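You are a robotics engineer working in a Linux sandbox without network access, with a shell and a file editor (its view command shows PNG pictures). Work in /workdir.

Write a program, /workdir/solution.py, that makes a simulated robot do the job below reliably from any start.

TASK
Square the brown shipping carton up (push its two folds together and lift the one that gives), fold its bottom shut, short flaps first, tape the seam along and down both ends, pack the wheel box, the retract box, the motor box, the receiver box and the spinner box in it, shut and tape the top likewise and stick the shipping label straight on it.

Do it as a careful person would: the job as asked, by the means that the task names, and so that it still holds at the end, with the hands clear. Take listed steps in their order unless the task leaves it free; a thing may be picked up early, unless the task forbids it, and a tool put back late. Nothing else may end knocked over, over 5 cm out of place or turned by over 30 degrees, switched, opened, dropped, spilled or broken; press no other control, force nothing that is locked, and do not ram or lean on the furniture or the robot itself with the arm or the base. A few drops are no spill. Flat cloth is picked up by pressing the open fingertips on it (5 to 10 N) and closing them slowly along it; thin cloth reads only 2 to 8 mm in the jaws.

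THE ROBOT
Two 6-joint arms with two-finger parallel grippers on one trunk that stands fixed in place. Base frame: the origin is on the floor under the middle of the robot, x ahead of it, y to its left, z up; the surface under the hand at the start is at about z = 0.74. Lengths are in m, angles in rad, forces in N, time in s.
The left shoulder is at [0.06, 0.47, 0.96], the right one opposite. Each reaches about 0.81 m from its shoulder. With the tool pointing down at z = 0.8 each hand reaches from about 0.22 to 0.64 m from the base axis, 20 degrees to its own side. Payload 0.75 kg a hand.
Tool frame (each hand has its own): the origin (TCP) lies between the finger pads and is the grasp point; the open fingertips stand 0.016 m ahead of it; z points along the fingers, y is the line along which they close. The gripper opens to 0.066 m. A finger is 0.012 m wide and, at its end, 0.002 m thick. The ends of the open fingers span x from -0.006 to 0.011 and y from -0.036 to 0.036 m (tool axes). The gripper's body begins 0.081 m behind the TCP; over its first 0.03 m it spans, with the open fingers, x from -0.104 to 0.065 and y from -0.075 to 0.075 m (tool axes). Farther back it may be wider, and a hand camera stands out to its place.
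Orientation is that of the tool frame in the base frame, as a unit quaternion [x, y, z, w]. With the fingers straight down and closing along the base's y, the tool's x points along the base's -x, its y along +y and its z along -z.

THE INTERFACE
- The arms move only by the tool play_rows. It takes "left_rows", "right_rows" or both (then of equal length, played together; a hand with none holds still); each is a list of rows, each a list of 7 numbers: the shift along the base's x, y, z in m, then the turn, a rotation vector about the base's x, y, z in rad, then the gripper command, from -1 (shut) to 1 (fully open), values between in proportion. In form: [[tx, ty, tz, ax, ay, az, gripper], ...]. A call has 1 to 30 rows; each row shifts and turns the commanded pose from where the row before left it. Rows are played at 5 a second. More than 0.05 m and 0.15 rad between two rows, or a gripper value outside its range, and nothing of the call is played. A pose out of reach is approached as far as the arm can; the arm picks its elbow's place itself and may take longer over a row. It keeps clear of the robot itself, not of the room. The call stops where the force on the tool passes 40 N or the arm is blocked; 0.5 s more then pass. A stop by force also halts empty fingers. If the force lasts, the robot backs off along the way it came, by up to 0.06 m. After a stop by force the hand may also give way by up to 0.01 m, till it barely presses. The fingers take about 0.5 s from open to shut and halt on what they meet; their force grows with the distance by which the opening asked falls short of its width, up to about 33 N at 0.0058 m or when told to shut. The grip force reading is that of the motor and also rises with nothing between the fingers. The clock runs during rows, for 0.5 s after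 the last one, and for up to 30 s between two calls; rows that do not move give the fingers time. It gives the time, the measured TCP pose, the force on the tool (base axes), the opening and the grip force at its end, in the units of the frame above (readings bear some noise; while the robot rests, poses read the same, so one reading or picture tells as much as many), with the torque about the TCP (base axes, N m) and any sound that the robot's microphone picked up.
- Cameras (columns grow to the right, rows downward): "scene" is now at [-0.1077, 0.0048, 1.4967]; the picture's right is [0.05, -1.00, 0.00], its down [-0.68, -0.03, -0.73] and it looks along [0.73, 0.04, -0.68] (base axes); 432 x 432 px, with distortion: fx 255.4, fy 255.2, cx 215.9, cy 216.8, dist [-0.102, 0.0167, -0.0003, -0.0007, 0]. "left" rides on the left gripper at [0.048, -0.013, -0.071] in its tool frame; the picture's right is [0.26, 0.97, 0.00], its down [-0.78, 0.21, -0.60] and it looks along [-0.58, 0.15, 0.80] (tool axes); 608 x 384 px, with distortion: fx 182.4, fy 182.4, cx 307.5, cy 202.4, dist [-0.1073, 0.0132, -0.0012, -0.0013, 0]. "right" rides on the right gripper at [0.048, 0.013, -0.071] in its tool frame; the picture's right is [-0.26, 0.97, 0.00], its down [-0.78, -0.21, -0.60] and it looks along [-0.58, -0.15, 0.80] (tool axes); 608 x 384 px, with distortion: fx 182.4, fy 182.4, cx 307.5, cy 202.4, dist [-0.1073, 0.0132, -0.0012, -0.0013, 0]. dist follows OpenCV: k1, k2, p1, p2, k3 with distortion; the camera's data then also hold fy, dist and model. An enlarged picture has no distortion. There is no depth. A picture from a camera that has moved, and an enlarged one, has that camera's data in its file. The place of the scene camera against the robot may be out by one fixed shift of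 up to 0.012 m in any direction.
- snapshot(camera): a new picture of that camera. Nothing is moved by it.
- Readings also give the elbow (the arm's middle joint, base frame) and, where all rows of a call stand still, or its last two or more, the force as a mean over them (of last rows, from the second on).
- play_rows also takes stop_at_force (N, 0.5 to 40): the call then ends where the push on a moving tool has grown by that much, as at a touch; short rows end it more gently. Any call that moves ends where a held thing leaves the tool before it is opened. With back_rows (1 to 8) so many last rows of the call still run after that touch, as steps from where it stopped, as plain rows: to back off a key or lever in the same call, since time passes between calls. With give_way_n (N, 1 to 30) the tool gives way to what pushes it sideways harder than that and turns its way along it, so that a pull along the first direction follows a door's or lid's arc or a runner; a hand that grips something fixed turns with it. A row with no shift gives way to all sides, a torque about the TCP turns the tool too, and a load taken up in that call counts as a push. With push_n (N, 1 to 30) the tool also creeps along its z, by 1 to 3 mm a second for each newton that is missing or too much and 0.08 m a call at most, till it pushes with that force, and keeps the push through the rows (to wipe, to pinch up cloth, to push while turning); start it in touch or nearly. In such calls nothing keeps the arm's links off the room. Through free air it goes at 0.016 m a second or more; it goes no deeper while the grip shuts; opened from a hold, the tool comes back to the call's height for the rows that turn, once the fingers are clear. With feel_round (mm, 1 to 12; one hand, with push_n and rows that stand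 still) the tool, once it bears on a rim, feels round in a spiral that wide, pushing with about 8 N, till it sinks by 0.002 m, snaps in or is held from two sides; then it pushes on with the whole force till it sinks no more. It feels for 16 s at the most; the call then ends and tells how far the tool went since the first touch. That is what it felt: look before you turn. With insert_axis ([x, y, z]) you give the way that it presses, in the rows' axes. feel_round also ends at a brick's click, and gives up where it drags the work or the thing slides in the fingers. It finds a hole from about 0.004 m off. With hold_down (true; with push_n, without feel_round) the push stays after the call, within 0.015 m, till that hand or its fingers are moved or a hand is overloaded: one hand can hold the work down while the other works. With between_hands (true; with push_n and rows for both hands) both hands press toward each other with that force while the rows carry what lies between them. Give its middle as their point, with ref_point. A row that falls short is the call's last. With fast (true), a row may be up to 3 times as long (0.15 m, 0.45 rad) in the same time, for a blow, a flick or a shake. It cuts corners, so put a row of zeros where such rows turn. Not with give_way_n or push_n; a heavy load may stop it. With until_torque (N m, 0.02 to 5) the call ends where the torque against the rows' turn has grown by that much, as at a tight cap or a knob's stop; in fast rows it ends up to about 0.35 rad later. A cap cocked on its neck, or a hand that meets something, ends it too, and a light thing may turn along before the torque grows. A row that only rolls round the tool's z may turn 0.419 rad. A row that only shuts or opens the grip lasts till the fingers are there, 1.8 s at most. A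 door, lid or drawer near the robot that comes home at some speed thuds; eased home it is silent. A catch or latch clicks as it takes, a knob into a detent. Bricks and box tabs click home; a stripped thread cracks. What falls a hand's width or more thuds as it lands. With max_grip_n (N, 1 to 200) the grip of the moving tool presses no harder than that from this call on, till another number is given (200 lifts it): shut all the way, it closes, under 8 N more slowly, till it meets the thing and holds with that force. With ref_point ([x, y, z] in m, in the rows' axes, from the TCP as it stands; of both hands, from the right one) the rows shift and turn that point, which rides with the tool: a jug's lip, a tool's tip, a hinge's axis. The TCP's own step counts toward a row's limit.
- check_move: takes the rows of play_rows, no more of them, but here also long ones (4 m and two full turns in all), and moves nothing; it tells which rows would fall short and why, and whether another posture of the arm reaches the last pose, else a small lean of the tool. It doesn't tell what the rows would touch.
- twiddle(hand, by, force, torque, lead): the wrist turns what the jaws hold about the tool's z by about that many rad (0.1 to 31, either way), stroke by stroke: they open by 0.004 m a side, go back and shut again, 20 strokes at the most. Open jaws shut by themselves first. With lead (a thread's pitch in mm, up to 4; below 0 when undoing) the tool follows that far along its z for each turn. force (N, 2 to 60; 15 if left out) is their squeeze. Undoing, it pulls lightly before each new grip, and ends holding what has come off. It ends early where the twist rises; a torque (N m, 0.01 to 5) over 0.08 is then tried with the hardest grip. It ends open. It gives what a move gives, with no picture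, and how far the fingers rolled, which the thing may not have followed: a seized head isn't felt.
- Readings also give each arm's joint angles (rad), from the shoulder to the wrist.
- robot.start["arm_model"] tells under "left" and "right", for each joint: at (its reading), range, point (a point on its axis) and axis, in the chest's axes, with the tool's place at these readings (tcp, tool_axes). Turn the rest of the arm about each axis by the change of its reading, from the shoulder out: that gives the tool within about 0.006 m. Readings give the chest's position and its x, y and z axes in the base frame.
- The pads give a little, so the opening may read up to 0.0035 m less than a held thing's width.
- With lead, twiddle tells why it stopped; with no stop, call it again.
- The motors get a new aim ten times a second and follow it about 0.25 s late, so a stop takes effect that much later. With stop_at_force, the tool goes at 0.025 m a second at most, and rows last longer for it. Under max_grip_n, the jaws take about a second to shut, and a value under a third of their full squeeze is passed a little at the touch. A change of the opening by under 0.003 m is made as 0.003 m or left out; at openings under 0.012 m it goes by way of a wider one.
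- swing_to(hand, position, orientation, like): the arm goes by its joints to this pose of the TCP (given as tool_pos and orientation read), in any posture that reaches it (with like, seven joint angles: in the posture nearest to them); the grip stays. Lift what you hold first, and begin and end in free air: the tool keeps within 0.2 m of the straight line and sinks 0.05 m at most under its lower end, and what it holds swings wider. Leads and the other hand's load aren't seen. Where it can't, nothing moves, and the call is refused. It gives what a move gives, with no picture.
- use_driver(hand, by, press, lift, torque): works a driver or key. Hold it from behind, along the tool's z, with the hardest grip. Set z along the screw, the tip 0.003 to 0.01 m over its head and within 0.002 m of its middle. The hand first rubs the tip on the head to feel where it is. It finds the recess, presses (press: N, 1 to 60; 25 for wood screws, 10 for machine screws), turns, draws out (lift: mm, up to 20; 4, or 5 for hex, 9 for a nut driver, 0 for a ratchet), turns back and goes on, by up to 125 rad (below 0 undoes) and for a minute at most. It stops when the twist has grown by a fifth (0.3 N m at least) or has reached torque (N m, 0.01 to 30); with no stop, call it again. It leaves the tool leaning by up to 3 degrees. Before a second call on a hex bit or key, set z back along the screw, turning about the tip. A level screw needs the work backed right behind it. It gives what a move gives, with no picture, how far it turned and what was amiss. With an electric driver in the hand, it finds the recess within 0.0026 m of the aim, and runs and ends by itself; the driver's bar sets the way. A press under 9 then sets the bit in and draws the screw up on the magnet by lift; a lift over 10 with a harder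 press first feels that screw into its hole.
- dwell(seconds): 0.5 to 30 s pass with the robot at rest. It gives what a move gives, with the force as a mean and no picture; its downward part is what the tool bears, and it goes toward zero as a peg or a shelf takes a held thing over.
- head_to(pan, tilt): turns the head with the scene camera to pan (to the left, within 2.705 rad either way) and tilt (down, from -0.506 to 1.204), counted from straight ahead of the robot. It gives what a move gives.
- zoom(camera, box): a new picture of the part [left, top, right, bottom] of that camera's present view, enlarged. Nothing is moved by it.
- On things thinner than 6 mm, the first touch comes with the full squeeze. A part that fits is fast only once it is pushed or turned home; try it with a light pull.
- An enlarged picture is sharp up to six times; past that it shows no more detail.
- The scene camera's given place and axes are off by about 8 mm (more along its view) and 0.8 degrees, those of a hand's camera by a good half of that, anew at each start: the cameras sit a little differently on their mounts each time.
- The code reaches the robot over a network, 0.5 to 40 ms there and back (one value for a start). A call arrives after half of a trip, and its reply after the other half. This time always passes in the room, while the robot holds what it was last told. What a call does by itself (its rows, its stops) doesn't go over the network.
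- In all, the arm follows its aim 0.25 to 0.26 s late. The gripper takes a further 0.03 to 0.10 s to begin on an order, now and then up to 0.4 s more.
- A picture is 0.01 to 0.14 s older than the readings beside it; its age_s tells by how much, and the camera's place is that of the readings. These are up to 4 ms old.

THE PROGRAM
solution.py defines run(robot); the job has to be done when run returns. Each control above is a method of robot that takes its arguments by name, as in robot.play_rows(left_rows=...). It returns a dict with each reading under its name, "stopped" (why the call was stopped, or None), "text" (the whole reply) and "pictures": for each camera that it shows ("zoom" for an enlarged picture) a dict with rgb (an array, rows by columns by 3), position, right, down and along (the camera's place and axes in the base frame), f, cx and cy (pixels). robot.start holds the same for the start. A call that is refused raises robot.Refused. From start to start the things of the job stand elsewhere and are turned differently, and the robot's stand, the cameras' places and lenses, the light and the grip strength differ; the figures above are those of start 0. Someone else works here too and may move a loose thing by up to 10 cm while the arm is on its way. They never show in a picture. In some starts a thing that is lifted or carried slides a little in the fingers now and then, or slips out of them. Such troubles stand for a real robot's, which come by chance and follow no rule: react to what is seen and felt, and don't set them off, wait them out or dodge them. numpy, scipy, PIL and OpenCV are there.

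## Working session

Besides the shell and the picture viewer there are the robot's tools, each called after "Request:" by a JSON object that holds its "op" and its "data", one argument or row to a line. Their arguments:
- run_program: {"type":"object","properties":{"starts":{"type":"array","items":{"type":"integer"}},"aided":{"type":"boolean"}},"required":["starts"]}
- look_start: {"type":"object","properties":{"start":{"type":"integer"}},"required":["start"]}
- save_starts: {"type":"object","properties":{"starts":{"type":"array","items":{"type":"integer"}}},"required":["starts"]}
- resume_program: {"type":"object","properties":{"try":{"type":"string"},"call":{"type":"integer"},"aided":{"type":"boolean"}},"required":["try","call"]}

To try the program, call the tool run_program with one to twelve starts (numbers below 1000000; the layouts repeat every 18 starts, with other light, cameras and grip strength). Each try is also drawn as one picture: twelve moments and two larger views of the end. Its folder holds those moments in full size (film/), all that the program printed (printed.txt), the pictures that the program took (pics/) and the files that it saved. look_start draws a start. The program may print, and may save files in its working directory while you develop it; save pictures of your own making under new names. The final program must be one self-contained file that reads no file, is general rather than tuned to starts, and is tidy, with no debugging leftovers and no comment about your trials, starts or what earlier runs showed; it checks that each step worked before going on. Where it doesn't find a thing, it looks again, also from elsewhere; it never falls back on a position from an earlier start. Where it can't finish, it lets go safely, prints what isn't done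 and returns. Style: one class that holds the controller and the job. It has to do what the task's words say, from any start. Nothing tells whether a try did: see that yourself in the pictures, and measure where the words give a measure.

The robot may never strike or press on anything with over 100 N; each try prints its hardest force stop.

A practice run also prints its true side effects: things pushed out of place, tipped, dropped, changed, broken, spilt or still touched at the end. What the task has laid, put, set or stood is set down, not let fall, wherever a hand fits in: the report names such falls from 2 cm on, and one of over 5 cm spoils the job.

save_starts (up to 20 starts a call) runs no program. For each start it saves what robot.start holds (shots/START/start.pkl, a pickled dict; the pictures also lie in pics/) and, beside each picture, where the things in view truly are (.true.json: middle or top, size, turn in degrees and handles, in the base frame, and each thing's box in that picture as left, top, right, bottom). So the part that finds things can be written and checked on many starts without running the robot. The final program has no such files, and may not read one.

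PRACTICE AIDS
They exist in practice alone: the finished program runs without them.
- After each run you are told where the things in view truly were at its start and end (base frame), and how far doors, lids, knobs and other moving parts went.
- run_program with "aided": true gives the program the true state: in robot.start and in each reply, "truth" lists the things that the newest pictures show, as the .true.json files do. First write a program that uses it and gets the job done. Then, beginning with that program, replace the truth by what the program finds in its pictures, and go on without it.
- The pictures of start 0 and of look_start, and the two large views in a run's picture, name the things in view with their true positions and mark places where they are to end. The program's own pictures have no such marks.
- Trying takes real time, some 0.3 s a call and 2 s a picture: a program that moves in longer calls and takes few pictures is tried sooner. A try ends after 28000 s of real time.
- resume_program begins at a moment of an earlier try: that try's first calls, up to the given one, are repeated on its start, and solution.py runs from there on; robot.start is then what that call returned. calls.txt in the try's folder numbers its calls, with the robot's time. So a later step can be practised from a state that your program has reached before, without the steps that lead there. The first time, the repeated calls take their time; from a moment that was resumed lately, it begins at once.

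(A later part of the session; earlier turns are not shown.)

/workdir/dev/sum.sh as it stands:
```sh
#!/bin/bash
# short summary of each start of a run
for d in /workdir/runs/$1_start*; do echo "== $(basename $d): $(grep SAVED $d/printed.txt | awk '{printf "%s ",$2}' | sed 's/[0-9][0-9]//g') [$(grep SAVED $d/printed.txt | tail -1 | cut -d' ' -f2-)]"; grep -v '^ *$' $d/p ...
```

```bash
cd /workdir && N=8 bash dev/sum.sh 117; python dev/fc.py 117
```

```text
== 117_start72: calibrate slide pop stand twist start fold carry crease hold tape hold tape roll carry flare stow stow stow stow stow fold hold hold tape hold tape  [27tape 950 t 1176]
  <848> heard: snap, rip
  <849> heard: snap, rip, snap, rip
  <931> heard: snap, rip
Trouble: the label does not lie flat and straight.
Trouble: the label does not lie flat and straight.
Trouble: the label does not lie flat and straight.
Trouble: the label does not lie flat and straight.
GAVE UP
== 117_start73: calibrate slide pop stand twist start fold carry crease hold tape roll carry flare stow stow stow stow stow fold hold tape stick  [23stick 733 t 887]
  <662> heard: snap, rip
  <663> heard: snap, rip
[732] end label s,w,z -3,47,-4 yaw -0 tilt 0 ft [0.845, 0.845] age 0 e 0,5,5 F 5,-2,1
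ALL DONE
== 117_start74: calibrate slide pop  [03pop 75 t 80]
Trouble: a move was cut short (stopped in row 10 (right hand): the force on the tool passed its limit at 49 N (the readings are from after the stop)).
  <98> stopped in row 8 (right hand): the force on the tool passed its limit at 48 N (the readings are from after the stop)
Trouble: a move was cut short (stopped in row 8 (right hand): the force on the tool passed its limit at 48 N (the readings are from after the stop)).
  <117> stopped in row 7 (right hand): the force on the tool passed its limit at 53 N (the readings are from after the stop)
Trouble: a move was cut short (stopped in row 7 (right hand): the force on the tool passed its limit at 53 N (the readings are from after the stop)).
  <135> stopped in row 7 (right hand): the force on the tool passed its limit at 52 N (the readings are from after the stop)
Trouble: a move was cut short (stopped in row 7 (right hand): the force on the tool passed its limit at 52 N (the readings are from after the stop)).
GAVE UP
== 117_start75: calibrate slide pop stand twist start fold carry crease hold tape roll carry flare stow stow stow stow stow fold hold tape stick  [23stick 770 t 889]
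  <696> heard: snap, rip
[769] end label s,w,z -4,47,-4 yaw 0 tilt 1 ft [0.845, 0.846] age 0 e 2,-2,7 F 6,-2,3
ALL DONE
== 117_start76: calibrate slide pop stand twist start fold carry crease hold tape roll carry flare stow stow stow stow stow crease fold hold hold tape stick  [25stick 1032 t 1166]
Trouble: a move was cut short (stopped in row 5 (right hand): the held thing left the tool).
  <775> stopped in row 1 (left hand): the force on the tool passed its limit at 42 N (the readings are from after the stop)
Trouble: a move was cut short (stopped in row 1 (left hand): the force on the tool passed its limit at 42 N (the readings are from after the stop)).
  <793> stopped in row 3 (right hand): the held thing left the tool
Trouble: the tape does not take hold on the near wall.
  <960> heard: snap, rip
[1031] end label s,w,z -2,48,-4 yaw -0 tilt 0 ft [0.845, 0.845] age 0 e -2,-1,-2 F 6,-2,3
ALL DONE
== 117_start77: calibrate pop stand twist start fold carry crease hold tape roll carry flare stow stow stow stow stow fold hold tape stick  [22stick 742 t 875]
  <673> heard: snap, rip
  <677> heard: snap, rip, snap
[741] end label s,w,z -2,42,-4 yaw -1 tilt 0 ft [0.845, 0.846] age 0 e -1,1,6 F 5,-1,2
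ALL DONE
== 117_start78: calibrate slide pop stand twist start fold carry crease hold tape hold tape roll carry flare stow stow stow stow stow fold hold tape hold tape stick  [27stick 901 t 1099]
  <230> heard: snap, rip
  <308> heard: snap, rip
  <750> heard: snap, rip
  <751> heard: snap, rip
  <830> heard: snap, rip
[900] end label s,w,z -2,42,-3 yaw -1 tilt 1 ft [0.845, 0.847] age 0 e -1,-2,6 F 6,-2,2
ALL DONE
== 117_start79: calibrate slide pop stand  [04stand 96 t 110]
Trouble: the carton is not seen in the shape that it should have.
Trouble: the carton is not seen in the shape that it should have.
Trouble: the carton is not seen in the shape that it should have.
Trouble: the carton is not seen in the shape that it should have.
GAVE UP
== 117_start80: calibrate slide pop stand twist start fold carry crease hold tape hold tape roll carry flare stow stow stow stow stow fold hold tape hold tape stick  [27stick 1006 t 1192]
  <237> heard: snap, rip
  <848> heard: snap, rip
  <928> heard: snap, rip
  <930> heard: snap, rip
[1005] end label s,w,z -6,50,-3 yaw -0 tilt 1 ft [0.845, 0.847] age 0 e -2,-2,7 F 5,-2,2
ALL DONE
== 117_start81: calibrate slide pop stand twist start fold carry crease hold tape roll carry flare stow stow stow stow stow fold hold tape stick  [23stick 826 t 942]
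  <750> heard: snap, rip
[825] end label s,w,z -5,46,-3 yaw 1 tilt 2 ft [0.845, 0.848] age 0 e 1,-2,3 F 6,-2,1
ALL DONE
== 117_start82: calibrate slide pop stand twist start fold carry crease hold tape roll carry flare stow stow stow stow stow fold hold tape stick  [23stick 834 t 943]
  <764> heard: snap, rip
[833] end label s,w,z -3,49,-4 yaw 0 tilt 0 ft [0.845, 0.845] age 0 e 1,-2,5 F 5,-1,2
ALL DONE
== 117_start83: calibrate slide pop stand twist start fold carry carry crease hold tape roll carry flare stow stow stow stow stow fold hold tape stick  [24stick 794 t 952]
  <661> stopped in row 3 (right hand): the held thing left the tool
  <722> heard: snap, rip
[793] end label s,w,z -8,44,-4 yaw 0 tilt 0 ft [0.845, 0.845] age 0 e -0,-2,-3 F 6,-1,1
ALL DONE
117_72 o 317,-162/180 146,-22/23 318,-142/180 318,-150/180 317,-168/178
117_72 o 327,-163/180 146,-21/24 128,-33/17r 127,-39/17 127,-47/18 329,-143/180 329,-149/180 326,-170/178
117_72 u 
117_72 u 125,-40/74
117_72 u 
117_73 o 321,-163/180 147,-22/23 139,-20/19r 136,-27/19 135,-34/18 134,-39/18r 134,-47/18 132,-48/23 127,-45/28 126,-46/35 126,-45/41 126,-44/47* 178,-44/45 327,-145/180 325,-148/180 318,-166/179
117_73 u 324,-81/180 149,-21/23 140,-20/19r 138,-29/19 137,-32/18 138,-38/18 138,-48/17r 133,-48/23r* 131,-45/28r* 127,-43/34 125,-43/40 126,-44/46* 180,-43/44 332,-61/180 329,-67/180 324,-83/179
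117_75 o 142,-17/23 138,-18/19r 137,-23/18 137,-27/17 137,-33/17r 137,-40/17 132,-43/22 128,-41/27 127,-41/34 124,-40/40 124,-40/45* 172,-43/44
117_75 u 397,-85/179 146,-18/23 133,-31/18 133,-36/18r 132,-42/18r* 399,-59/180 398,-71/179 395,-87/178
117_76 o 316,-161/180 144,-22/24 140,-23/20r 138,-28/20 138,-34/18r 138,-40/18 138,-48/18 135,-49/23 131,-46/29 127,-46/35 125,-46/41* 171,-44/45 318,-142/180 317,-150/180 312,-164/179
117_76 u 331,-81/-180 335,-67/-179 331,-70/-180 328,-83/180 330,-82/180
117_76 u 329,-82/180 145,-14/33 140,-29/24 135,-29/20r 133,-34/20 131,-40/19r 130,-44/19 130,-54/18r* 127,-62/24 124,-61/29 119,-60/35 170,-53/45 335,-67/-180 329,-67/-180 326,-84/180
117_77 o 310,-163/180 143,-22/24 133,-21/20 132,-31/19r 131,-34/18 131,-37/18r 130,-47/18 127,-49/23 125,-48/29 121,-48/35 119,-47/41 120,-48/46* 173,-46/45 314,-144/179 314,-148/180 308,-165/179
117_77 u 327,-81/180 137,-19/23 133,-20/20r 131,-28/19 130,-33/18 130,-38/18r 130,-46/18 124,-47/23r* 121,-45/28 168,-47/44 328,-60/180 329,-70/179 325,-83/179
117_78 o 306,-163/180 173,-40/44 310,-143/180 308,-147/180 305,-167/178
117_78 o 298,-163/180 302,-144/180 301,-146/-180 296,-167/178
117_78 u 155,-12/34 149,-28/25 141,-29/21 137,-36/20r* 134,-42/19r* 133,-46/19 134,-55/20r 130,-60/25 127,-57/30 122,-54/36* 178,-55/45
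117_78 u 148,-18/23 139,-18/19r 135,-25/19 133,-31/18r 133,-36/18 133,-44/18r* 129,-47/24 124,-44/29r 120,-43/35 176,-41/44
117_80 o 147,-20/23 134,-34/18 133,-37/18 134,-49/18 175,-43/44
117_80 o 287,-164/180 152,-27/24 140,-27/21r 137,-34/20r 133,-39/19 132,-46/19 132,-50/19 182,-46/45 287,-140/180 287,-149/180 284,-167/178
117_80 u 148,-22/24 137,-22/19r 128,-42/18 128,-48/18r 174,-45/44
117_80 u 
117_81 o 322,-164/179 148,-24/24 139,-21/19r 137,-30/19 134,-37/18r 133,-42/18 131,-50/18 130,-54/23 128,-54/29 124,-52/35 122,-51/40* 177,-45/44 328,-141/-180 325,-149/180 320,-167/179
117_81 u 349,-83/180 147,-24/23 138,-24/20r 135,-32/19 130,-34/18r 129,-44/18r* 126,-47/23 124,-47/29 121,-44/35 177,-45/44 351,-64/180 352,-65/-180 346,-85/179
117_82 o 289,-163/180 145,-25/24 137,-25/20r 136,-34/19 133,-38/18 134,-42/18r 133,-47/18 131,-52/23 128,-49/29 123,-48/35 123,-50/41* 176,-48/45 291,-143/-180 291,-148/-180 287,-165/179
117_82 u 142,-20/22 137,-19/19r 136,-27/19 135,-31/17 135,-35/17 134,-46/17r 129,-49/22r* 125,-48/28 122,-47/34 119,-47/40* 169,-41/43
117_83 o 374,-164/179 147,-24/24 135,-24/20r 133,-32/19 131,-37/18r 131,-39/18 130,-49/18 127,-54/23 123,-52/29 122,-52/35 120,-50/41 121,-51/46* 177,-48/45 374,-146/179 374,-149/180
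117_83 u 144,-13/44r 151,-20/34 147,-35/25 136,-33/21 133,-40/20r 131,-45/20r 131,-46/19 130,-58/19r* 127,-68/25 122,-67/30 121,-67/36 120,-62/42* 177,-56/46
```

```bash
cd /workdir && cat src/e_carton.py
```

```text
    # The carton

    def axes(self):
        """The carton's middle on the floor, the way of its seam and the way to the left of that."""
        return vec(*self.place[:2], 0), heading(self.place[2]), heading(self.place[2] + 90)

    def near(self, x, y, seam, within):
        return np.linalg.norm((self.place[:3] - vec(x, y, seam)) * vec(1, 1, 0.002)) < within

    def insist(self, action, done, failure):
        for _ in range(3):
            if done():
                return
            action()
        if not done():
            raise RuntimeError(failure)

    def hover(self, poses):
        """Bring the hands to the poses that the function gives, anew if the carton has been moved meanwhile."""
        for _ in range(4):
            self.travel(**poses())
            if self.survey(['scene']) < 0.012:
                return
        raise RuntimeError('the carton does not stay in its place')

    def slide_flat(self, goal):
        """Press two fingertips on the flat carton and slide it, the tips trailing."""
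        def spots(place):
            return {h: vec(*place[:2], TABLE + 0.01) + heading(place[2]) * 0.13 * SIDE[h] for h in HANDS}

        def ways():
            return {h: unit(spots(goal)[h] - spots(self.place)[h]) for h in HANDS}

        def tips(place, rise):
            return {h: tip_at(p + Z * rise, leaning(ways()[h] * vec(15, 8, 0), x=-X)) for h, p in spots(place).items()}

        self.jaws.update(left=-1, right=-1)
        self.hover(lambda: tips(self.place, 0.055 + 2 * WIDE * sin(self.place[3])))
        self.glide(0.015, **tips(self.place, 0.008))
        self.settle(*HANDS)
        self.glide(0.01, {h: -Z * 5 for h in HANDS}, **tips(self.place, 0))
        self.glide(0.008, {h: ways()[h] * 5 - Z * 5 for h in HANDS}, **tips(goal, 0))
        self.rise(0.86, *HANDS)
        self.place[:3] = goal
        self.survey(['scene'], shear=10 if self.place[3] > 5 else 0)

    def pop_open(self, height):
        """Push the two folds together at their creases, lift the right one and lead it up till the walls stand square.

        The fingers first sweep the place beside the folds clear and feel for the table there.
        """
        def tips(shear, share=0.0, gap=0.0, rise=0.0):
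            c, d, W = self.axes()
            fold = c + d * (LONG + WIDE - 0.11 * share) + W * (0.02 - 0.015 * share) + Z * rise
            other = fold - d * 2 * (LONG + WIDE * cos(shear)) + Z * (height + 2 * WIDE * (sin(shear) - sin(2)))
            lean, upright = np.interp(shear, [60, 88], [20, 42]), not 0 <= gap <= 0.004
            level = table['left'] + np.interp(shear, [45, 58], [0.003, 0.005])
            return {'left': tip_at(fold + d * (0.003 + gap) + Z * level, leaning(d * (lean - 10 * upright), x=W), 0.003),
                    'right': tip_at(other - d * (0.003 + gap) + Z * table['right'], leaning(-d * (25 - 13 * upright), x=W), 0.003)}

        def squeeze(force, lift, *shears, share=0.0):
            d = self.axes()[1]
            push = {'left': -d * force, 'right': d * force + Z * lift}
            self.glide(0.011, push, **in_step([tips(shear, share) for shear in shears]))

        def gives():
            squeeze(3, 0, 2)
            squeeze(7, 0, 2)
            flat = self.span()
            for shear, force in ((9, 8), (15, 11), (24, 12), (31, 12), (32, 16)):
                if not 2 * (LONG + WIDE) - 0.009 < flat < self.span() + 0.06:
                    return False
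                squeeze(force, 2, shear)
                if shear > 30 and flat - 0.06 < self.span() < flat - 0.007:
                    return True
            return False

        table = dict.fromkeys(HANDS, TABLE)
        self.jaws.update(left=-1, right=-1)
        self.hover(lambda: tips(2, 0, -0.025, 0.07))
        self.glide(0.02, **tips(2, 0, -0.025, 0.017))
        self.glide(0.012, left=tips(2, 0, 0.014, 0.017)['left'], right=tips(2, 0, 0.03, 0.017)['right'])
        self.glide(0.012, **tips(2, 0, 0.014, 0.013))
        self.settle(*HANDS, tries=2)
        onto_table = {h: [tips(2, 0, 0.014, rise)[h]] * 2 for h, rise in zip(HANDS, (-0.006, -0.012))}
        self.glide(0.006, dict.fromkeys(HANDS, -Z * 5), **onto_table)
        table = {h: np.clip(placed(self.pose(h), Z * TIP)[2], TABLE - 0.002, TABLE + 0.0015) for h in HANDS}
        self.relax(*HANDS)
        self.glide(0.008, **in_step([tips(2, 0, 0.014, 0.003), tips(2, 0, 0.003)]))
        self.settle(*HANDS, within=0.0012, tries=3)
        try:
            if gives():
                for shear, force, share in ((45, 8, 0), (58, 6, 0), (58, 5, 1), (75, 5, 1), (90, 4.5, 1)):
                    squeeze(force, 1, shear, share=share)
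                squeeze(1.5, 0, 75, 60, 45, 33, share=1)
                self.place += np.r_[-self.axes()[1][:2] * 0.1, 0, 24]
            else:
                squeeze(2, 0, 2)
        finally:
            self.jaws['right'] = -0.6
            self.glide(0.01, **{h: shifted(self.target(h), self.axes()[1] * 0.025 * SIDE[h] + Z * 0.004) for h in HANDS})
        self.rise(0.95, *HANDS)
        self.park(*HANDS)
        self.survey(shear=20)

    def stand_up(self):
        """Take the lying carton by the flap of its top wall, draw it nearer, tip it up over its far edge and set it down."""
        def grasp(depth, rise):
            c, d, W = self.axes()
            edge = c + W * (half - depth) - d * aside + Z * (TABLE + height + rise)
            return tip_at(edge, turn(d, 40) @ frame(heading(self.place[2] - 65), y=-Z))

        def tipped(angle, rise=0.0):
            x, y, seam = self.place[:3] + (STAND_PLACE - X * (half + height / 2) - self.place[:3]) * min(angle / 55, 1)
            d, W, pitch = heading(seam), heading(seam + 90), max(angle + 6, 40)
            foot = vec(x, y, TABLE - 0.004 + rise) - W * half - d * aside
            hinge = foot + turn(d, angle) @ (W * (2 * half - FLAP) + Z * height)
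            return tip_at(hinge + turn(d, pitch) @ W * (FLAP - 0.022), turn(d, pitch) @ frame(heading(seam - 65), y=-Z))

        half, aside = TALL + BOARD + FLAP, 0.02 * cos(self.place[3])
        self.jaws['right'] = 1
        height = 1.5 * BOARD + 2 * WIDE * sin(self.place[3])
        self.hover(lambda: {'right': grasp(-0.01, 0.1)})
        self.expected = [('on stilts', np.r_[STAND_PLACE, self.place[3]], self.upper, self.lower)]
        self.glide(0.02, right=grasp(0.004, 0.015))
        self.settle('right')
        self.glide(0.015, right=grasp(0.028, -0.004))
        self.jaws['right'] = -1
        self.glide(0.008, right=grasp(0.028, 0.028))
        self.glide(0.02, right=[tipped(angle) for angle in (15, 30, 45, 55, 65, 75)])
        self.glide(0.012, right=[tipped(83, 0.012), tipped(90, 0.022), tipped(90, 0.022)])
        self.glide(0.006, right=tipped(90))
        self.grip(right=0.3)
        self.glide(right=shifted(tipped(90), tipped(90)[1] @ Z * -0.05))
        self.park('right')
        self.tell_apart()

    def twist_square(self):
        """Take the short flaps and bend the walls' creases past square, so that they spring back to square.

        Each short flap is tilted in while its corner with the near long flap is open, lest it catch on that flap's end.
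        """
        def grasps(place, radius, **tilts):
            c, d, u = vec(*place[:2], self.middle()[2] + TALL), heading(place[2]), heading(place[2] + place[3])
            axes = {h: turn(u, -tilts.get(h, 0) * SIDE[h]) for h in HANDS}
            reach = d * LONG - u * 0.01 + np.cross(u, Z) * BOARD / 2
            return {h: tip_at(c + reach * SIDE[h] + axes[h] @ Z * radius, axes[h] @ frame(-Z, x=u)) for h in HANDS}

        self.jaws.update(left=0.3, right=0.3)
        self.hover(lambda: grasps(self.place, 0.113))
        self.settle(*HANDS, within=0.003)
        self.glide(0.015, **grasps(self.place, 0.053))
        self.grip(left=-1, right=-1)
        if min(map(self.gap, HANDS)) > 0.0012:
            stages = ((60, 0, 0), (72, 0, 9), (95, 0, 9), (115, 0, 9), (130, 9, 9), (150, 9, 9), (150, 9, 9), (120, 9, 9), (92, 9, 9))
            self.glide(0.02, **in_step([grasps(np.r_[STAND_PLACE, shear], 0.058, left=a, right=b) for shear, a, b in stages]))
            self.place, self.upper[1::2] = np.r_[STAND_PLACE, 90], 6
            self.grip(left=0.3, right=0.3)
            self.glide(**grasps(self.place, 0.11))
        self.grip(left=0.3, right=0.3)
        self.rise(1.05, *HANDS)
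        self.park(*HANDS)
        self.survey(shear=15, flaps=3)

    def square_up(self):
        flat = vec(FLAT_X, np.clip(placed(self.find_gun(), ROLL)[1] - 0.32, 0.01, 0.06), 90)
        heights = itertools.cycle((0.0091, 0.008, 0.0102))
        for _ in range(14):
            x, y, seam, shear = self.place
            if self.stance == 'on stilts':
                if shear > 82:
                    return
                self.twist_square()
            elif shear > 18 and 0.435 < x < 0.52 and -0.14 < y < 0.02 and abs(seam - 90) < 20:
                self.stand_up()
            elif shear < 18 and self.near(*flat, 0.015):
                self.pop_open(next(heights))
            else:
                self.slide_flat(flat)
        raise RuntimeError('the carton does not open and stand square')

    def on_flap(self, index, angle, radius, gap):
        """A point that is `gap` off the outer face of an upper flap at this angle."""
        c, d, W = self.axes()
        out, hinge = (-W, d, W, -d)[index], self.middle()[2] + TALL + BOARD * (index % 2 == 0)
        return (c + out * ((WIDE, LONG)[index % 2] - radius * sin(angle) + gap * cos(angle))
                + Z * (hinge + radius * cos(angle) + gap * sin(angle)))

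    def start_short_flaps(self):
        """Fold the short flaps part way with the pad of one open finger each: the walls shear under a push that can slide."""
        def pads(angle, gap=0.004, radius=0.06):
            c, d, W = self.axes()
            lean = np.interp(angle, [10, 65], [4, 28])
            return {h: tip_at(self.on_flap(2 - side, angle, radius, gap), leaning(d * side * lean, x=W), 0.003, 0.02 * side)
                    for h, side in SIDE.items()}

        self.jaws.update(left=0.2, right=0.2)
        self.hover(lambda: pads(0, 0.014, 0.11))
        self.settle(*HANDS, within=0.003)
        self.glide(0.02, **pads(0, 0.014))
        self.glide(0.01, **in_step([pads(angle) for angle in range(5, 76, 10)]))
        self.glide(**in_step([pads(55), pads(35, 0.012), pads(30, 0.04, 0.11)]))
        self.upper[1::2] = 35
        self.park(*HANDS)
        self.survey(shear=10, flaps=6)

    def short_flap_tips(self, angle, gap=0.004, radius=0.06):
        lean = np.interp(angle, [130, 150, 170], [20, 0, -15])
        radius = radius if angle <= 130 else 0.045
        outs = {h: self.axes()[1] * SIDE[h] for h in HANDS}
        return {h: tip_at(self.on_flap(2 - SIDE[h], angle, radius, gap), leaning(out * lean, x=-out), 0.008)
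                for h, out in outs.items()}

    def fold_short_flaps(self):
        """Bend both short flaps far into the carton, so that they spring back no farther than to level."""
        tips = self.short_flap_tips
        self.jaws.update(left=-1, right=-1)
        self.hover(lambda: tips(20, 0.045, 0.08))
        self.glide(0.02, **tips(25, 0.02))
        self.settle(*HANDS, within=0.003)
        self.glide(**in_step([tips(angle) for angle in range(30, 131, 10)]))
        self.glide(0.008, **in_step([tips(angle) for angle in (140, 150, 160, 170, 170)]))
        if max(np.linalg.norm(self.miss(h)[:3]) for h in HANDS) > 0.025:
            raise RuntimeError('the short flaps do not fold in')
        self.glide(0.02, **in_step([tips(150), tips(125)]))
        self.rise(self.middle()[2] + 0.17, *HANDS)
        self.upper[1::2] = 95
        self.park(*HANDS)
        self.survey(flaps=3)

    def carry(self, goal):
        """Move the open carton by its left long flap."""
        def grasp(place, rise):
            d, W, out = heading(place[2]), heading(place[2] + 90), -self.upper[2]
            spot = vec(*place[:2], top + rise) + W * (WIDE + BOARD / 2 + (FLAP - 0.015) * sin(out))
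            return tip_at(spot, leaning(d * 12, x=d))

        top = self.middle()[2] + TALL + BOARD + FLAP
        self.jaws['left'] = 0.2
        self.hover(lambda: {'left': grasp(self.place, 0.03)})
        self.settle('left', within=0.003)
        self.glide(left=grasp(self.place, -0.03))
        self.grip(left=-1)
        self.glide(left=[grasp(self.place[:3] + (goal - self.place[:3]) * t, 0.012) for t in (0, 0.33, 0.66, 1)])
        self.place[:3] = goal
        self.glide(0.012, left=grasp(self.place, -0.028))
        self.grip(left=0.2)
        self.rise(top + 0.05, 'left')
        self.park('left')
        self.survey(flaps=3)

    def long_flap_tips(self, angle, gap=0.004, radius=0.057):
        """On the packed carton they are abreast of the finger that holds the far short flap, lest the carton turn about it."""
        c, d, W = self.axes()
        left, right = (self.on_flap(index, angle, radius, gap) + d * 0.03 * bool(self.packed) for index in (2, 0))
        return {'left': tip_at(left, leaning(W * (33 if self.stance == 'upright' else 38), x=-d), 0.003),
                'right': tip_at(right, leaning(-W * 30 - d * (24 if self.packed else 18), y=d), 0.003)}

    def flare_long_flaps(self):
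        """Bend the long flaps outward to make room for the hand."""
        def tips(angle, gap=-0.005, radius=0.068):
            return self.long_flap_tips(angle, gap, radius)

        self.jaws.update(left=-1, right=-1)
        self.hover(lambda: tips(-25, -0.03, 0.13))
        self.glide(**tips(0, -0.022, 0.1))
        self.settle(*HANDS, within=0.003)
        self.glide(0.015, **in_step([tips(0, -0.018)] + [tips(-angle) for angle in range(0, 51, 10)]))
        self.glide(**in_step([tips(-25, -0.02), tips(-25, -0.03, 0.13)]))
        self.upper[::2] = -15
        self.park(*HANDS)
        self.survey(flaps=8)

    def fold_long_flaps(self, *hands):
        def tips(angle, *where):
            return {h: self.long_flap_tips(angle, *where)[h] for h in hands}

        start = min(self.upper[::2].min(), 0)
        self.glide(**tips(start, 0.014))
        self.settle(*hands)
        self.creep(0.005, **in_step([tips(angle) for angle in np.linspace(start, 20, 4)]))
        self.creep(0.01, **in_step([tips(angle) for angle in range(30, 81, 10)]))
        self.relax(*hands)
        self.glide(0.01, dict.fromkeys(hands, -Z * (14 if self.packed else 9)), **in_step([tips(90), tips(95), tips(95)]))

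    def leave_long_flaps(self):
        self.relax(*HANDS)
        way_out = [self.long_flap_tips(angle, 0.015) for angle in range(90, 29, -10)] + [self.long_flap_tips(20, 0.04, 0.12)]
        self.glide(**in_step(way_out))
        self.upper[:] = 48, 90, 48, 90
        self.park(*HANDS)
        self.tell_apart(*FLAP_STATES[-3:])
        if self.upper.min() < 30:
            raise RuntimeError('a flap does not stay folded')

    def crease_long_flaps(self):
        """Fold both at once, so that the pushes cancel; one that is creased already is pressed down first to hold the carton."""
        creased = [h for h in HANDS if self.upper[1 + SIDE[h]] > 30]
        self.jaws.update(left=-1, right=-1)
        self.hover(lambda: self.long_flap_tips(0, 0.035, 0.115))
        for hands in filter(None, (creased, [h for h in HANDS if h not in creased])):
            self.fold_long_flaps(*hands)
        self.leave_long_flaps()

    def fold_top(self):
        """The boxes leave the far short flap no room to be bent in, so it is held down till a long flap lies on it."""
        def far(angle, gap=0.004, radius=0.06):
            c, d, W = self.axes()
            return tip_at(self.on_flap(1, angle, radius, gap) + W * 0.035, leaning(d * 20 + W * 8, x=-W), 0.003)

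        def tips(angle, *where):
            return {'left': far(min(angle, 93), *where), 'right': self.short_flap_tips(angle, *where)['right']}

        self.bring_to_tape_place()
        if self.upper[::2].max() > 30:
            return self.crease_long_flaps()
        self.jaws.update(left=-1, right=-1)
        self.hover(lambda: tips(0, 0.025, 0.11))
        self.glide(0.02, **tips(0, 0.02))
        self.settle(*HANDS, within=0.003)
        self.glide(**in_step([tips(angle) for angle in range(0, 101, 10)]))
        self.glide(0.01, {'left': -Z * 14}, left=[far(93)] * 2)
        self.glide(0.008, right=[tips(angle)['right'] for angle in (110, 120, 130, 140)])
        self.glide(0.008, {'right': -self.axes()[1] * 5}, right=[tips(angle)['right'] for angle in (150, 160, 170, 170)])
        if np.linalg.norm(self.miss('right')[:3]) > 0.05:
            raise RuntimeError('the near short flap does not fold in')
        self.glide(0.02, right=[tips(angle)['right'] for angle in (150, 125)])
        for hand, angle in (('right', self.upper[0]), ('left', self.upper[2])):
            outside = self.long_flap_tips(angle, 0.03, 0.115)[hand]
            self.rise(self.top() + 0.14, hand)
            self.travel(**{hand: shifted(outside, Z * 0.04)})
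            self.glide(**{hand: outside})
            self.fold_long_flaps(hand)
        self.leave_long_flaps()

    def seam_hold(self, rise, lean=36, askew=52):
        c, d, W = self.axes()
        way = heading(self.place[2] - 180 + askew)
        return tip_at(c + d * 0.033 + Z * (self.top() + rise), leaning(way * lean, x=way), 0.011)

    def top(self):
        return self.middle()[2] + TALL + 2 * BOARD

    def hold_long_flaps(self):
        """Push the creased long flaps shut, one finger of the right hand on each, leaning so far that the tips slide."""
        self.jaws['right'] = 1
        for _ in range(3):
            self.hover(lambda: {'right': self.seam_hold(0.08, 42, 10)})
            self.settle('right')
            self.glide(0.01, right=self.seam_hold(0.04, 42, 10))
            self.glide(0.01, {'right': -Z * 7}, right=self.seam_hold(0.02, 42, 10))
            self.glide(0.01, {'right': -Z * 14}, right=[self.seam_hold(0, 42, 10)] * 2 + [self.seam_hold(0)] * 2)
            if self.miss('right')[2] < 0.008:
                self.upper[:] = 90
                self.survey(['scene'], flaps=3)
                return
            self.rise(self.top() + 0.08, 'right')
            self.park('right')
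            self.survey(flaps=10)
        raise RuntimeError('the long flaps do not shut')

    def corner_tips(self, place, z, roll, lean, gap=0.0):
        """Poses with two opposite corners of the carton each between the pads of a hand, rolled about that diagonal."""
        axes = turn(Z, place[2] + DIAGONAL) @ turn(X, roll) @ turn(Z, 45 - DIAGONAL)
        out, across, up = axes.T
        corner = axes @ turn(Z, -45) @ vec(LONG + BOARD, WIDE + BOARD, 0) + out * (gap - 0.017)
        return {h: tip_at(vec(*place[:2], z) + corner * side,
                          frame(-out * side * cos(lean) - up * sin(lean), y=across * side), 0.003) for h, side in SIDE.items()}

    def slide_by_corners(self, goal):
        def tips(gap=0.0, rise=0.0):
            return self.corner_tips(self.place, self.top() - 0.03 + rise, 0, 52, gap)

        self.jaws.update(left=0.2, right=0.2)
        self.hover(lambda: tips(0.035, 0.11))
        self.glide(**tips(0.022))
        self.settle(*HANDS, within=0.004, tries=1)
        for place in (self.place[:3], goal):
            self.place[:3] = place
            self.glide(0.008, {h: -heading(place[2] + DIAGONAL) * 4 * SIDE[h] for h in HANDS}, **in_step([tips(), tips()]))
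        self.glide(0.02, **in_step([tips(0.025), tips(0.035, 0.13)]))
        self.park(*HANDS)
        self.survey(flaps=5)

    def roll_over(self):
        """Hold the carton by two opposite corners and roll it about that diagonal."""
        def squeeze(place, *stages, force=13, shift=0.03):
            push = {h: -heading(place[2] + DIAGONAL) * force * SIDE[h] for h in HANDS}
            self.glide(shift, push, **in_step([tips(place, *stage) for stage in stages]))
            return self.span() > 0.24

        tips = self.corner_tips
        self.jaws.update(left=0.2, right=0.2)
        self.hover(lambda: {h: shifted(pose, Z * 0.11) for h, pose in tips(self.place, 0.86, 0, 45, 0.035).items()})
        self.glide(**tips(self.place, 0.86, 0, 45, 0.022))
        squeeze(self.place, (0.86, 0, 45), force=2, shift=0.01)
        squeeze(self.place, (0.86, 0, 45), (0.86, 0, 45))
        self.grip(4, most=8, left=-1, right=-1)
        self.expected = [(self.stance, np.r_[TURN_PLACE, self.place[3]], self.upper, self.lower),
                         ('upright', np.r_[TURN_PLACE + Z * 2 * DIAGONAL, 180 - self.place[3]], self.lower, self.upper)]
        squeeze(self.place, (0.9, 0, 45), shift=0.015)
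        for z, *turned in ([(0.97, 0, lean) for lean in (45, 30, 15)] + [(0.97, -roll, 0) for roll in range(0, 181, 30)]
                           + [(z, -180, lean) for z, lean in ((0.93, -12), (0.89, -25), (0.86, -38), (0.835, -38), (0.808, -38))]):
            if not squeeze(TURN_PLACE, (z, *turned), shift=0.03 if z > 0.81 else 0.006):
                break
        self.jaws.update(left=1, right=1)
        self.relax(*HANDS)
        way_out = (z + 0.007, 0), (z + 0.007, 0), (z + 0.03, 0.04), (1.0, 0.04)
        self.glide(**in_step([tips(TURN_PLACE, level, *turned, gap) for level, gap in way_out]))
        self.grip(1, left=1, right=1)
        self.park(*HANDS)
        self.tell_apart()

    def turn_over(self):
        self.insist(self.roll_over, lambda: self.stance == 'upright', 'the carton is not turned over')
```

```bash
cd /workdir && head -c 5000 runs/117_start74/printed.txt; echo ======; head -c 5000 runs/117_start79/printed.txt
```

```text
   [4] f1 see1 q0.99 466,-33,83,2 u 0,0,0,-0: fbf=0 in 445,59,828 yaw 83
   [32] f2 see1 q1.00 466,-33,83,2 u 0,0,0,-0: fbf=0 in 445,59,828 yaw 83
calib 0.96 479,-32,83,2 | 3,-2,3,7,-12,-10 | -19,2,-8,35,22,4 | 10,2,-1,4,-3,-8  in 445,59,828 yaw 83
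SAVED 01calibrate 33 t 26
   [38] f8 see1 q0.97 478,-32,83,2 u 0,0,0,-0: fbf=0 in 445,59,828 yaw 83
   [45] f9 see1 q0.97 440,17,88,2 u 0,0,0,-0: fbf=0 in 398,104,828 yaw 89
SAVED 02slide 45 t 44
   [47] f10 see1 q0.95 441,16,88,2 u 0,0,0,-0: fbf=0 in 398,104,828 yaw 89
   [75] f11 see3 q0.58 368,-198,111,28 u 0,0,0,-0: fbf=-1 lw=22 true 367,-195,800 yaw 109
SAVED 03pop 75 t 80
   [78] f13 see1 q0.66 372,-197,113,28 u 0,0,0,-0: fbf=-1 lw=22 true 367,-195,800 yaw 109
  <79 play_rows> stopped in row 10 (right hand): the force on the tool passed its limit at 49 N (the readings are from after the stop); the commanded pose is now the measured one
Trouble: a move was cut short (stopped in row 10 (right hand): the force on the tool passed its limit at 49 N (the readings are from after the stop); the commanded pose is now the measured one).
   [91] f15 see3 q0.57 357,-187,118,21 u 0,0,0,-0: fbf=-1 lw=6 true 358,-184,776 yaw 118
   [97] f18 see1 q0.68 360,-186,119,21 u 0,0,0,-0: fbf=-1 lw=6 in 278,-122,844 yaw 118
  <98 play_rows> stopped in row 8 (right hand): the force on the tool passed its limit at 48 N (the readings are from after the stop); the commanded pose is now the measured one
Trouble: a move was cut short (stopped in row 8 (right hand): the force on the tool passed its limit at 48 N (the readings are from after the stop); the commanded pose is now the measured one).
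   [110] f20 see3 q0.62 350,-179,123,19 u 0,0,0,-0: fbf=-1 lw=6 in 265,-122,844 yaw 123
   [116] f23 see1 q0.71 352,-180,124,19 u 0,0,0,-0: fbf=-1 lw=6 in 265,-122,844 yaw 123
  <117 play_rows> stopped in row 7 (right hand): the force on the tool passed its limit at 53 N (the readings are from after the stop); the commanded pose is now the measured one
Trouble: a move was cut short (stopped in row 7 (right hand): the force on the tool passed its limit at 53 N (the readings are from after the stop); the commanded pose is now the measured one).
   [129] f25 see3 q0.63 345,-172,128,18 u 0,0,0,-0: fbf=-1 lw=5 in 255,-124,844 yaw 128
   [134] f28 see1 q0.66 345,-173,129,18 u 0,0,0,0: fbf=-1 lw=5 in 255,-124,844 yaw 128
  <135 play_rows> stopped in row 7 (right hand): the force on the tool passed its limit at 52 N (the readings are from after the stop); the commanded pose is now the measured one
Trouble: a move was cut short (stopped in row 7 (right hand): the force on the tool passed its limit at 52 N (the readings are from after the stop); the commanded pose is now the measured one).
GAVE UP
                                                                                                                                                                                                                                                                                                                                                                                                                                                                                                                                                                                                                                                                                                                                                                                                                                                                                                                                                                                                                                                                                                                                                                                                                                                                                                                                               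                                                                                                                                                                                                                                                                                                                                                                                                                                                                                                                                                                                                                                                                                                                                                                                                                                                                                                                                                                                              ======
   [4] f1 see1 q0.84 447,35,81,2 u 0,0,0,-0: fbf=0 in 412,118,828 yaw 81
   [32] f2 see1 q0.85 447,35,81,2 u 0,0,0,-0: fbf=0 in 412,118,828 yaw 81
calib 0.96 443,24,81,2 | -6,5,-5,26,-6,65 | 8,-3,5,-25,-3,5 | -5,-10,14,8,8,-9  in 412,118,828 yaw 81
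SAVED 01calibrate 33 t 27
   [38] f8 see1 q0.98 442,24,81,2 u 0,0,0,-0: fbf=0 in 412,118,828 yaw 81
   [47] f9 see1 q0.95 443,-0,95,2 u 0,0,0,-0: fbf=0 in 391,83,828 yaw 95
SAVED 02slide 47 t 46
   [49] f10 see1 q0.96 443,-1,95,2 u 0,0,0,-0: fbf=0 in 391,83,828 yaw 95
   [77] f11 see3 q0.96 471,-99,95,27 u 0,0,0,-0: in 419,-26,828 yaw 96
SAVED 03pop 77 t 83
   [79] f12 see1 q0.99 472,-99,95,27 u 0,0,0,-0: fbf=0 lw=28 true 471,-96,783 yaw 96
   [96] f15 see3 q0.55 279,12,90,5 u 0,0,0,-0: kbf=-7 fbf=1 lw=5 true 282,28,800 yaw 90
SAVED 04stand 96 t 110
   [99] f17 see1 q0.51 279,12,90,5 u 0,0,0,-0: kbf=-7 fbf=1 lw=5 true 284,28,800 yaw 90
Trouble: the carton is not seen in the shape that it should have.
   [112] f20 see3 q0.53 279,12,90,5 u 0,0,0,-0: kbf=-7 fbf=1 lw=5 true 284,28,800 yaw 90
Trouble: the carton is not seen in the shape that it should have.
   [124] f23 see3 q0.52 279,12,90,5 u 0,0,0,-0: kbf=-7 fbf=1 lw=5 true 284,28,800 yaw 90
Trouble: the carton is not seen in the shape that it should have.
   [136] f26 see3 q0.51 279,12,90,5 u 0,0,0,-0: kbf=-7 fbf=1 lw=5 true 284,28,800 yaw 90
Trouble: the carton is not seen in the shape that it should have.
GAVE UP
                                                                                                                                                                                                                                                                                                                                                                                                                                                                                                                                                                                                                                                                                                                                                                                                                                                                                                                                                                                                                                                                                                                                                                                                                                                                 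                                                                                                                                                                                                                                                                                                                                                                                                                                                                                                                                                                                                                                                                                                                                                                                                                                                                                                                                                                                                                                                                                                                                                                                                                                                                                                                                                                                                                                                                                                                                                                                                                                                                                                                                                                                                                                                       
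```

```bash
cd /workdir && ls runs/117_start74 runs/117_start74/pics | head -60; ls runs/117_start79/pics | head -40; cat dev/lg.py; cat dev/mont.py | head -20
```

```text
runs/117_start74:
01calibrate.state
02slide.state
03pop.state
calls.txt
film
film.png
fit001.jpg
fit002.jpg
fit003.jpg
fit004.jpg
fit005.jpg
fit006.jpg
fit007.jpg
fit008.jpg
fit009.jpg
fit010.jpg
fit011.jpg
fit012.jpg
fit013.jpg
fit014.jpg
fit015.jpg
fit016.jpg
fit017.jpg
fit018.jpg
fit019.jpg
fit020.jpg
fit021.jpg
fit022.jpg
fit023.jpg
fit024.jpg
fit025.jpg
fit026.jpg
fit027.jpg
fit028.jpg
log2.pkl
pics
printed.txt
solution.py

runs/117_start74/pics:
000_left.json
000_left.png
000_right.json
000_right.png
000_scene.json
000_scene.png
003_scene.json
003_scene.png
004_zoom.json
004_zoom.png
005_left.json
005_left.png
006_right.json
006_right.png
008_left.json
008_left.png
009_right.json
009_right.png
011_left.json
000_left.json
000_left.png
000_right.json
000_right.png
000_scene.json
000_scene.png
003_scene.json
003_scene.png
004_zoom.json
004_zoom.png
005_left.json
005_left.png
006_right.json
006_right.png
008_left.json
008_left.png
009_right.json
009_right.png
011_left.json
011_left.png
012_right.json
012_right.png
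015_left.json
015_left.png
016_right.json
016_right.png
018_left.json
018_left.png
019_right.json
019_right.png
021_left.json
021_left.png
022_right.json
022_right.png
025_left.json
025_left.png
026_right.json
026_right.png
028_left.json
028_left.png
exec(open('/workdir/src/a_geometry.py').read())
import pickle,sys,glob
run,a,b=sys.argv[1],int(sys.argv[2]),int(sys.argv[3])
st=sorted(glob.glob(f'/workdir/runs/{sys.argv[4] if len(sys.argv)>4 else run}/*.state'))
if st: bias=pickle.load(open(st[0],'rb'))['bias']
else:
    l=[l for l in open(f'/workdir/runs/{run}/printed.txt') if l.startswith('calib')][-1].split('|')
    bias={h:np.array(eval(l[i+1]))/1e3 for i,h in enumerate(HANDS)}
I=lambda v,k=1:','.join(f'{x*k:.0f}' for x in v)
for n,aim,goal,r in pickle.load(open(f'/workdir/runs/{run}/log2.pkl','rb')):
    if a<=n<=b:
        o=str(n)
        for h in HANDS:
            p,R=forward(h,np.delete(r[h+'_joint angles'],2)+bias[h]); g,G=forward(h,goal[h]); tip=p+R[:,2]*TIP
            o+=f" | {h[0]} {I(tip,1e3)} e {I(tip-g-G[:,2]*TIP,1e3)} r {I(np.degrees(rotvec_of(R@G.T)))} F {I(r[h+'_contact_force'])} g{r[h+'_finger_gap']*1e3:.0f}"
        print(o)
import os
if os.path.exists("/workdir/view/a.png"): os.remove("/workdir/view/a.png")
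import sys,glob
from PIL import Image, ImageDraw
import numpy as np
# usage: mont.py cols width files...
cols=int(sys.argv[1]); w=int(sys.argv[2]); fs=sys.argv[3:]
ims=[]
for f in fs:
    m=Image.open(f).convert('RGB'); a=np.asarray(m)/255.; m=Image.fromarray((a**0.7*255).astype('uint8'))
    m=m.resize((w,int(m.height*w/m.width)),Image.LANCZOS); ImageDraw.Draw(m).text((3,3),f.split('/')[-1][:-4],fill=(255,255,0)); ims.append(m)
rows=[ims[i:i+cols] for i in range(0,len(ims),cols)]
H=sum(max(m.height for m in r) for r in rows)
W=Image.new('RGB',(w*min(cols,len(ims)),H)); y=0
for r in rows:
    for i,m in enumerate(r): W.paste(m,(i*w,y))
    y+=max(m.height for m in r)
W.save('/workdir/view/a.png')
```

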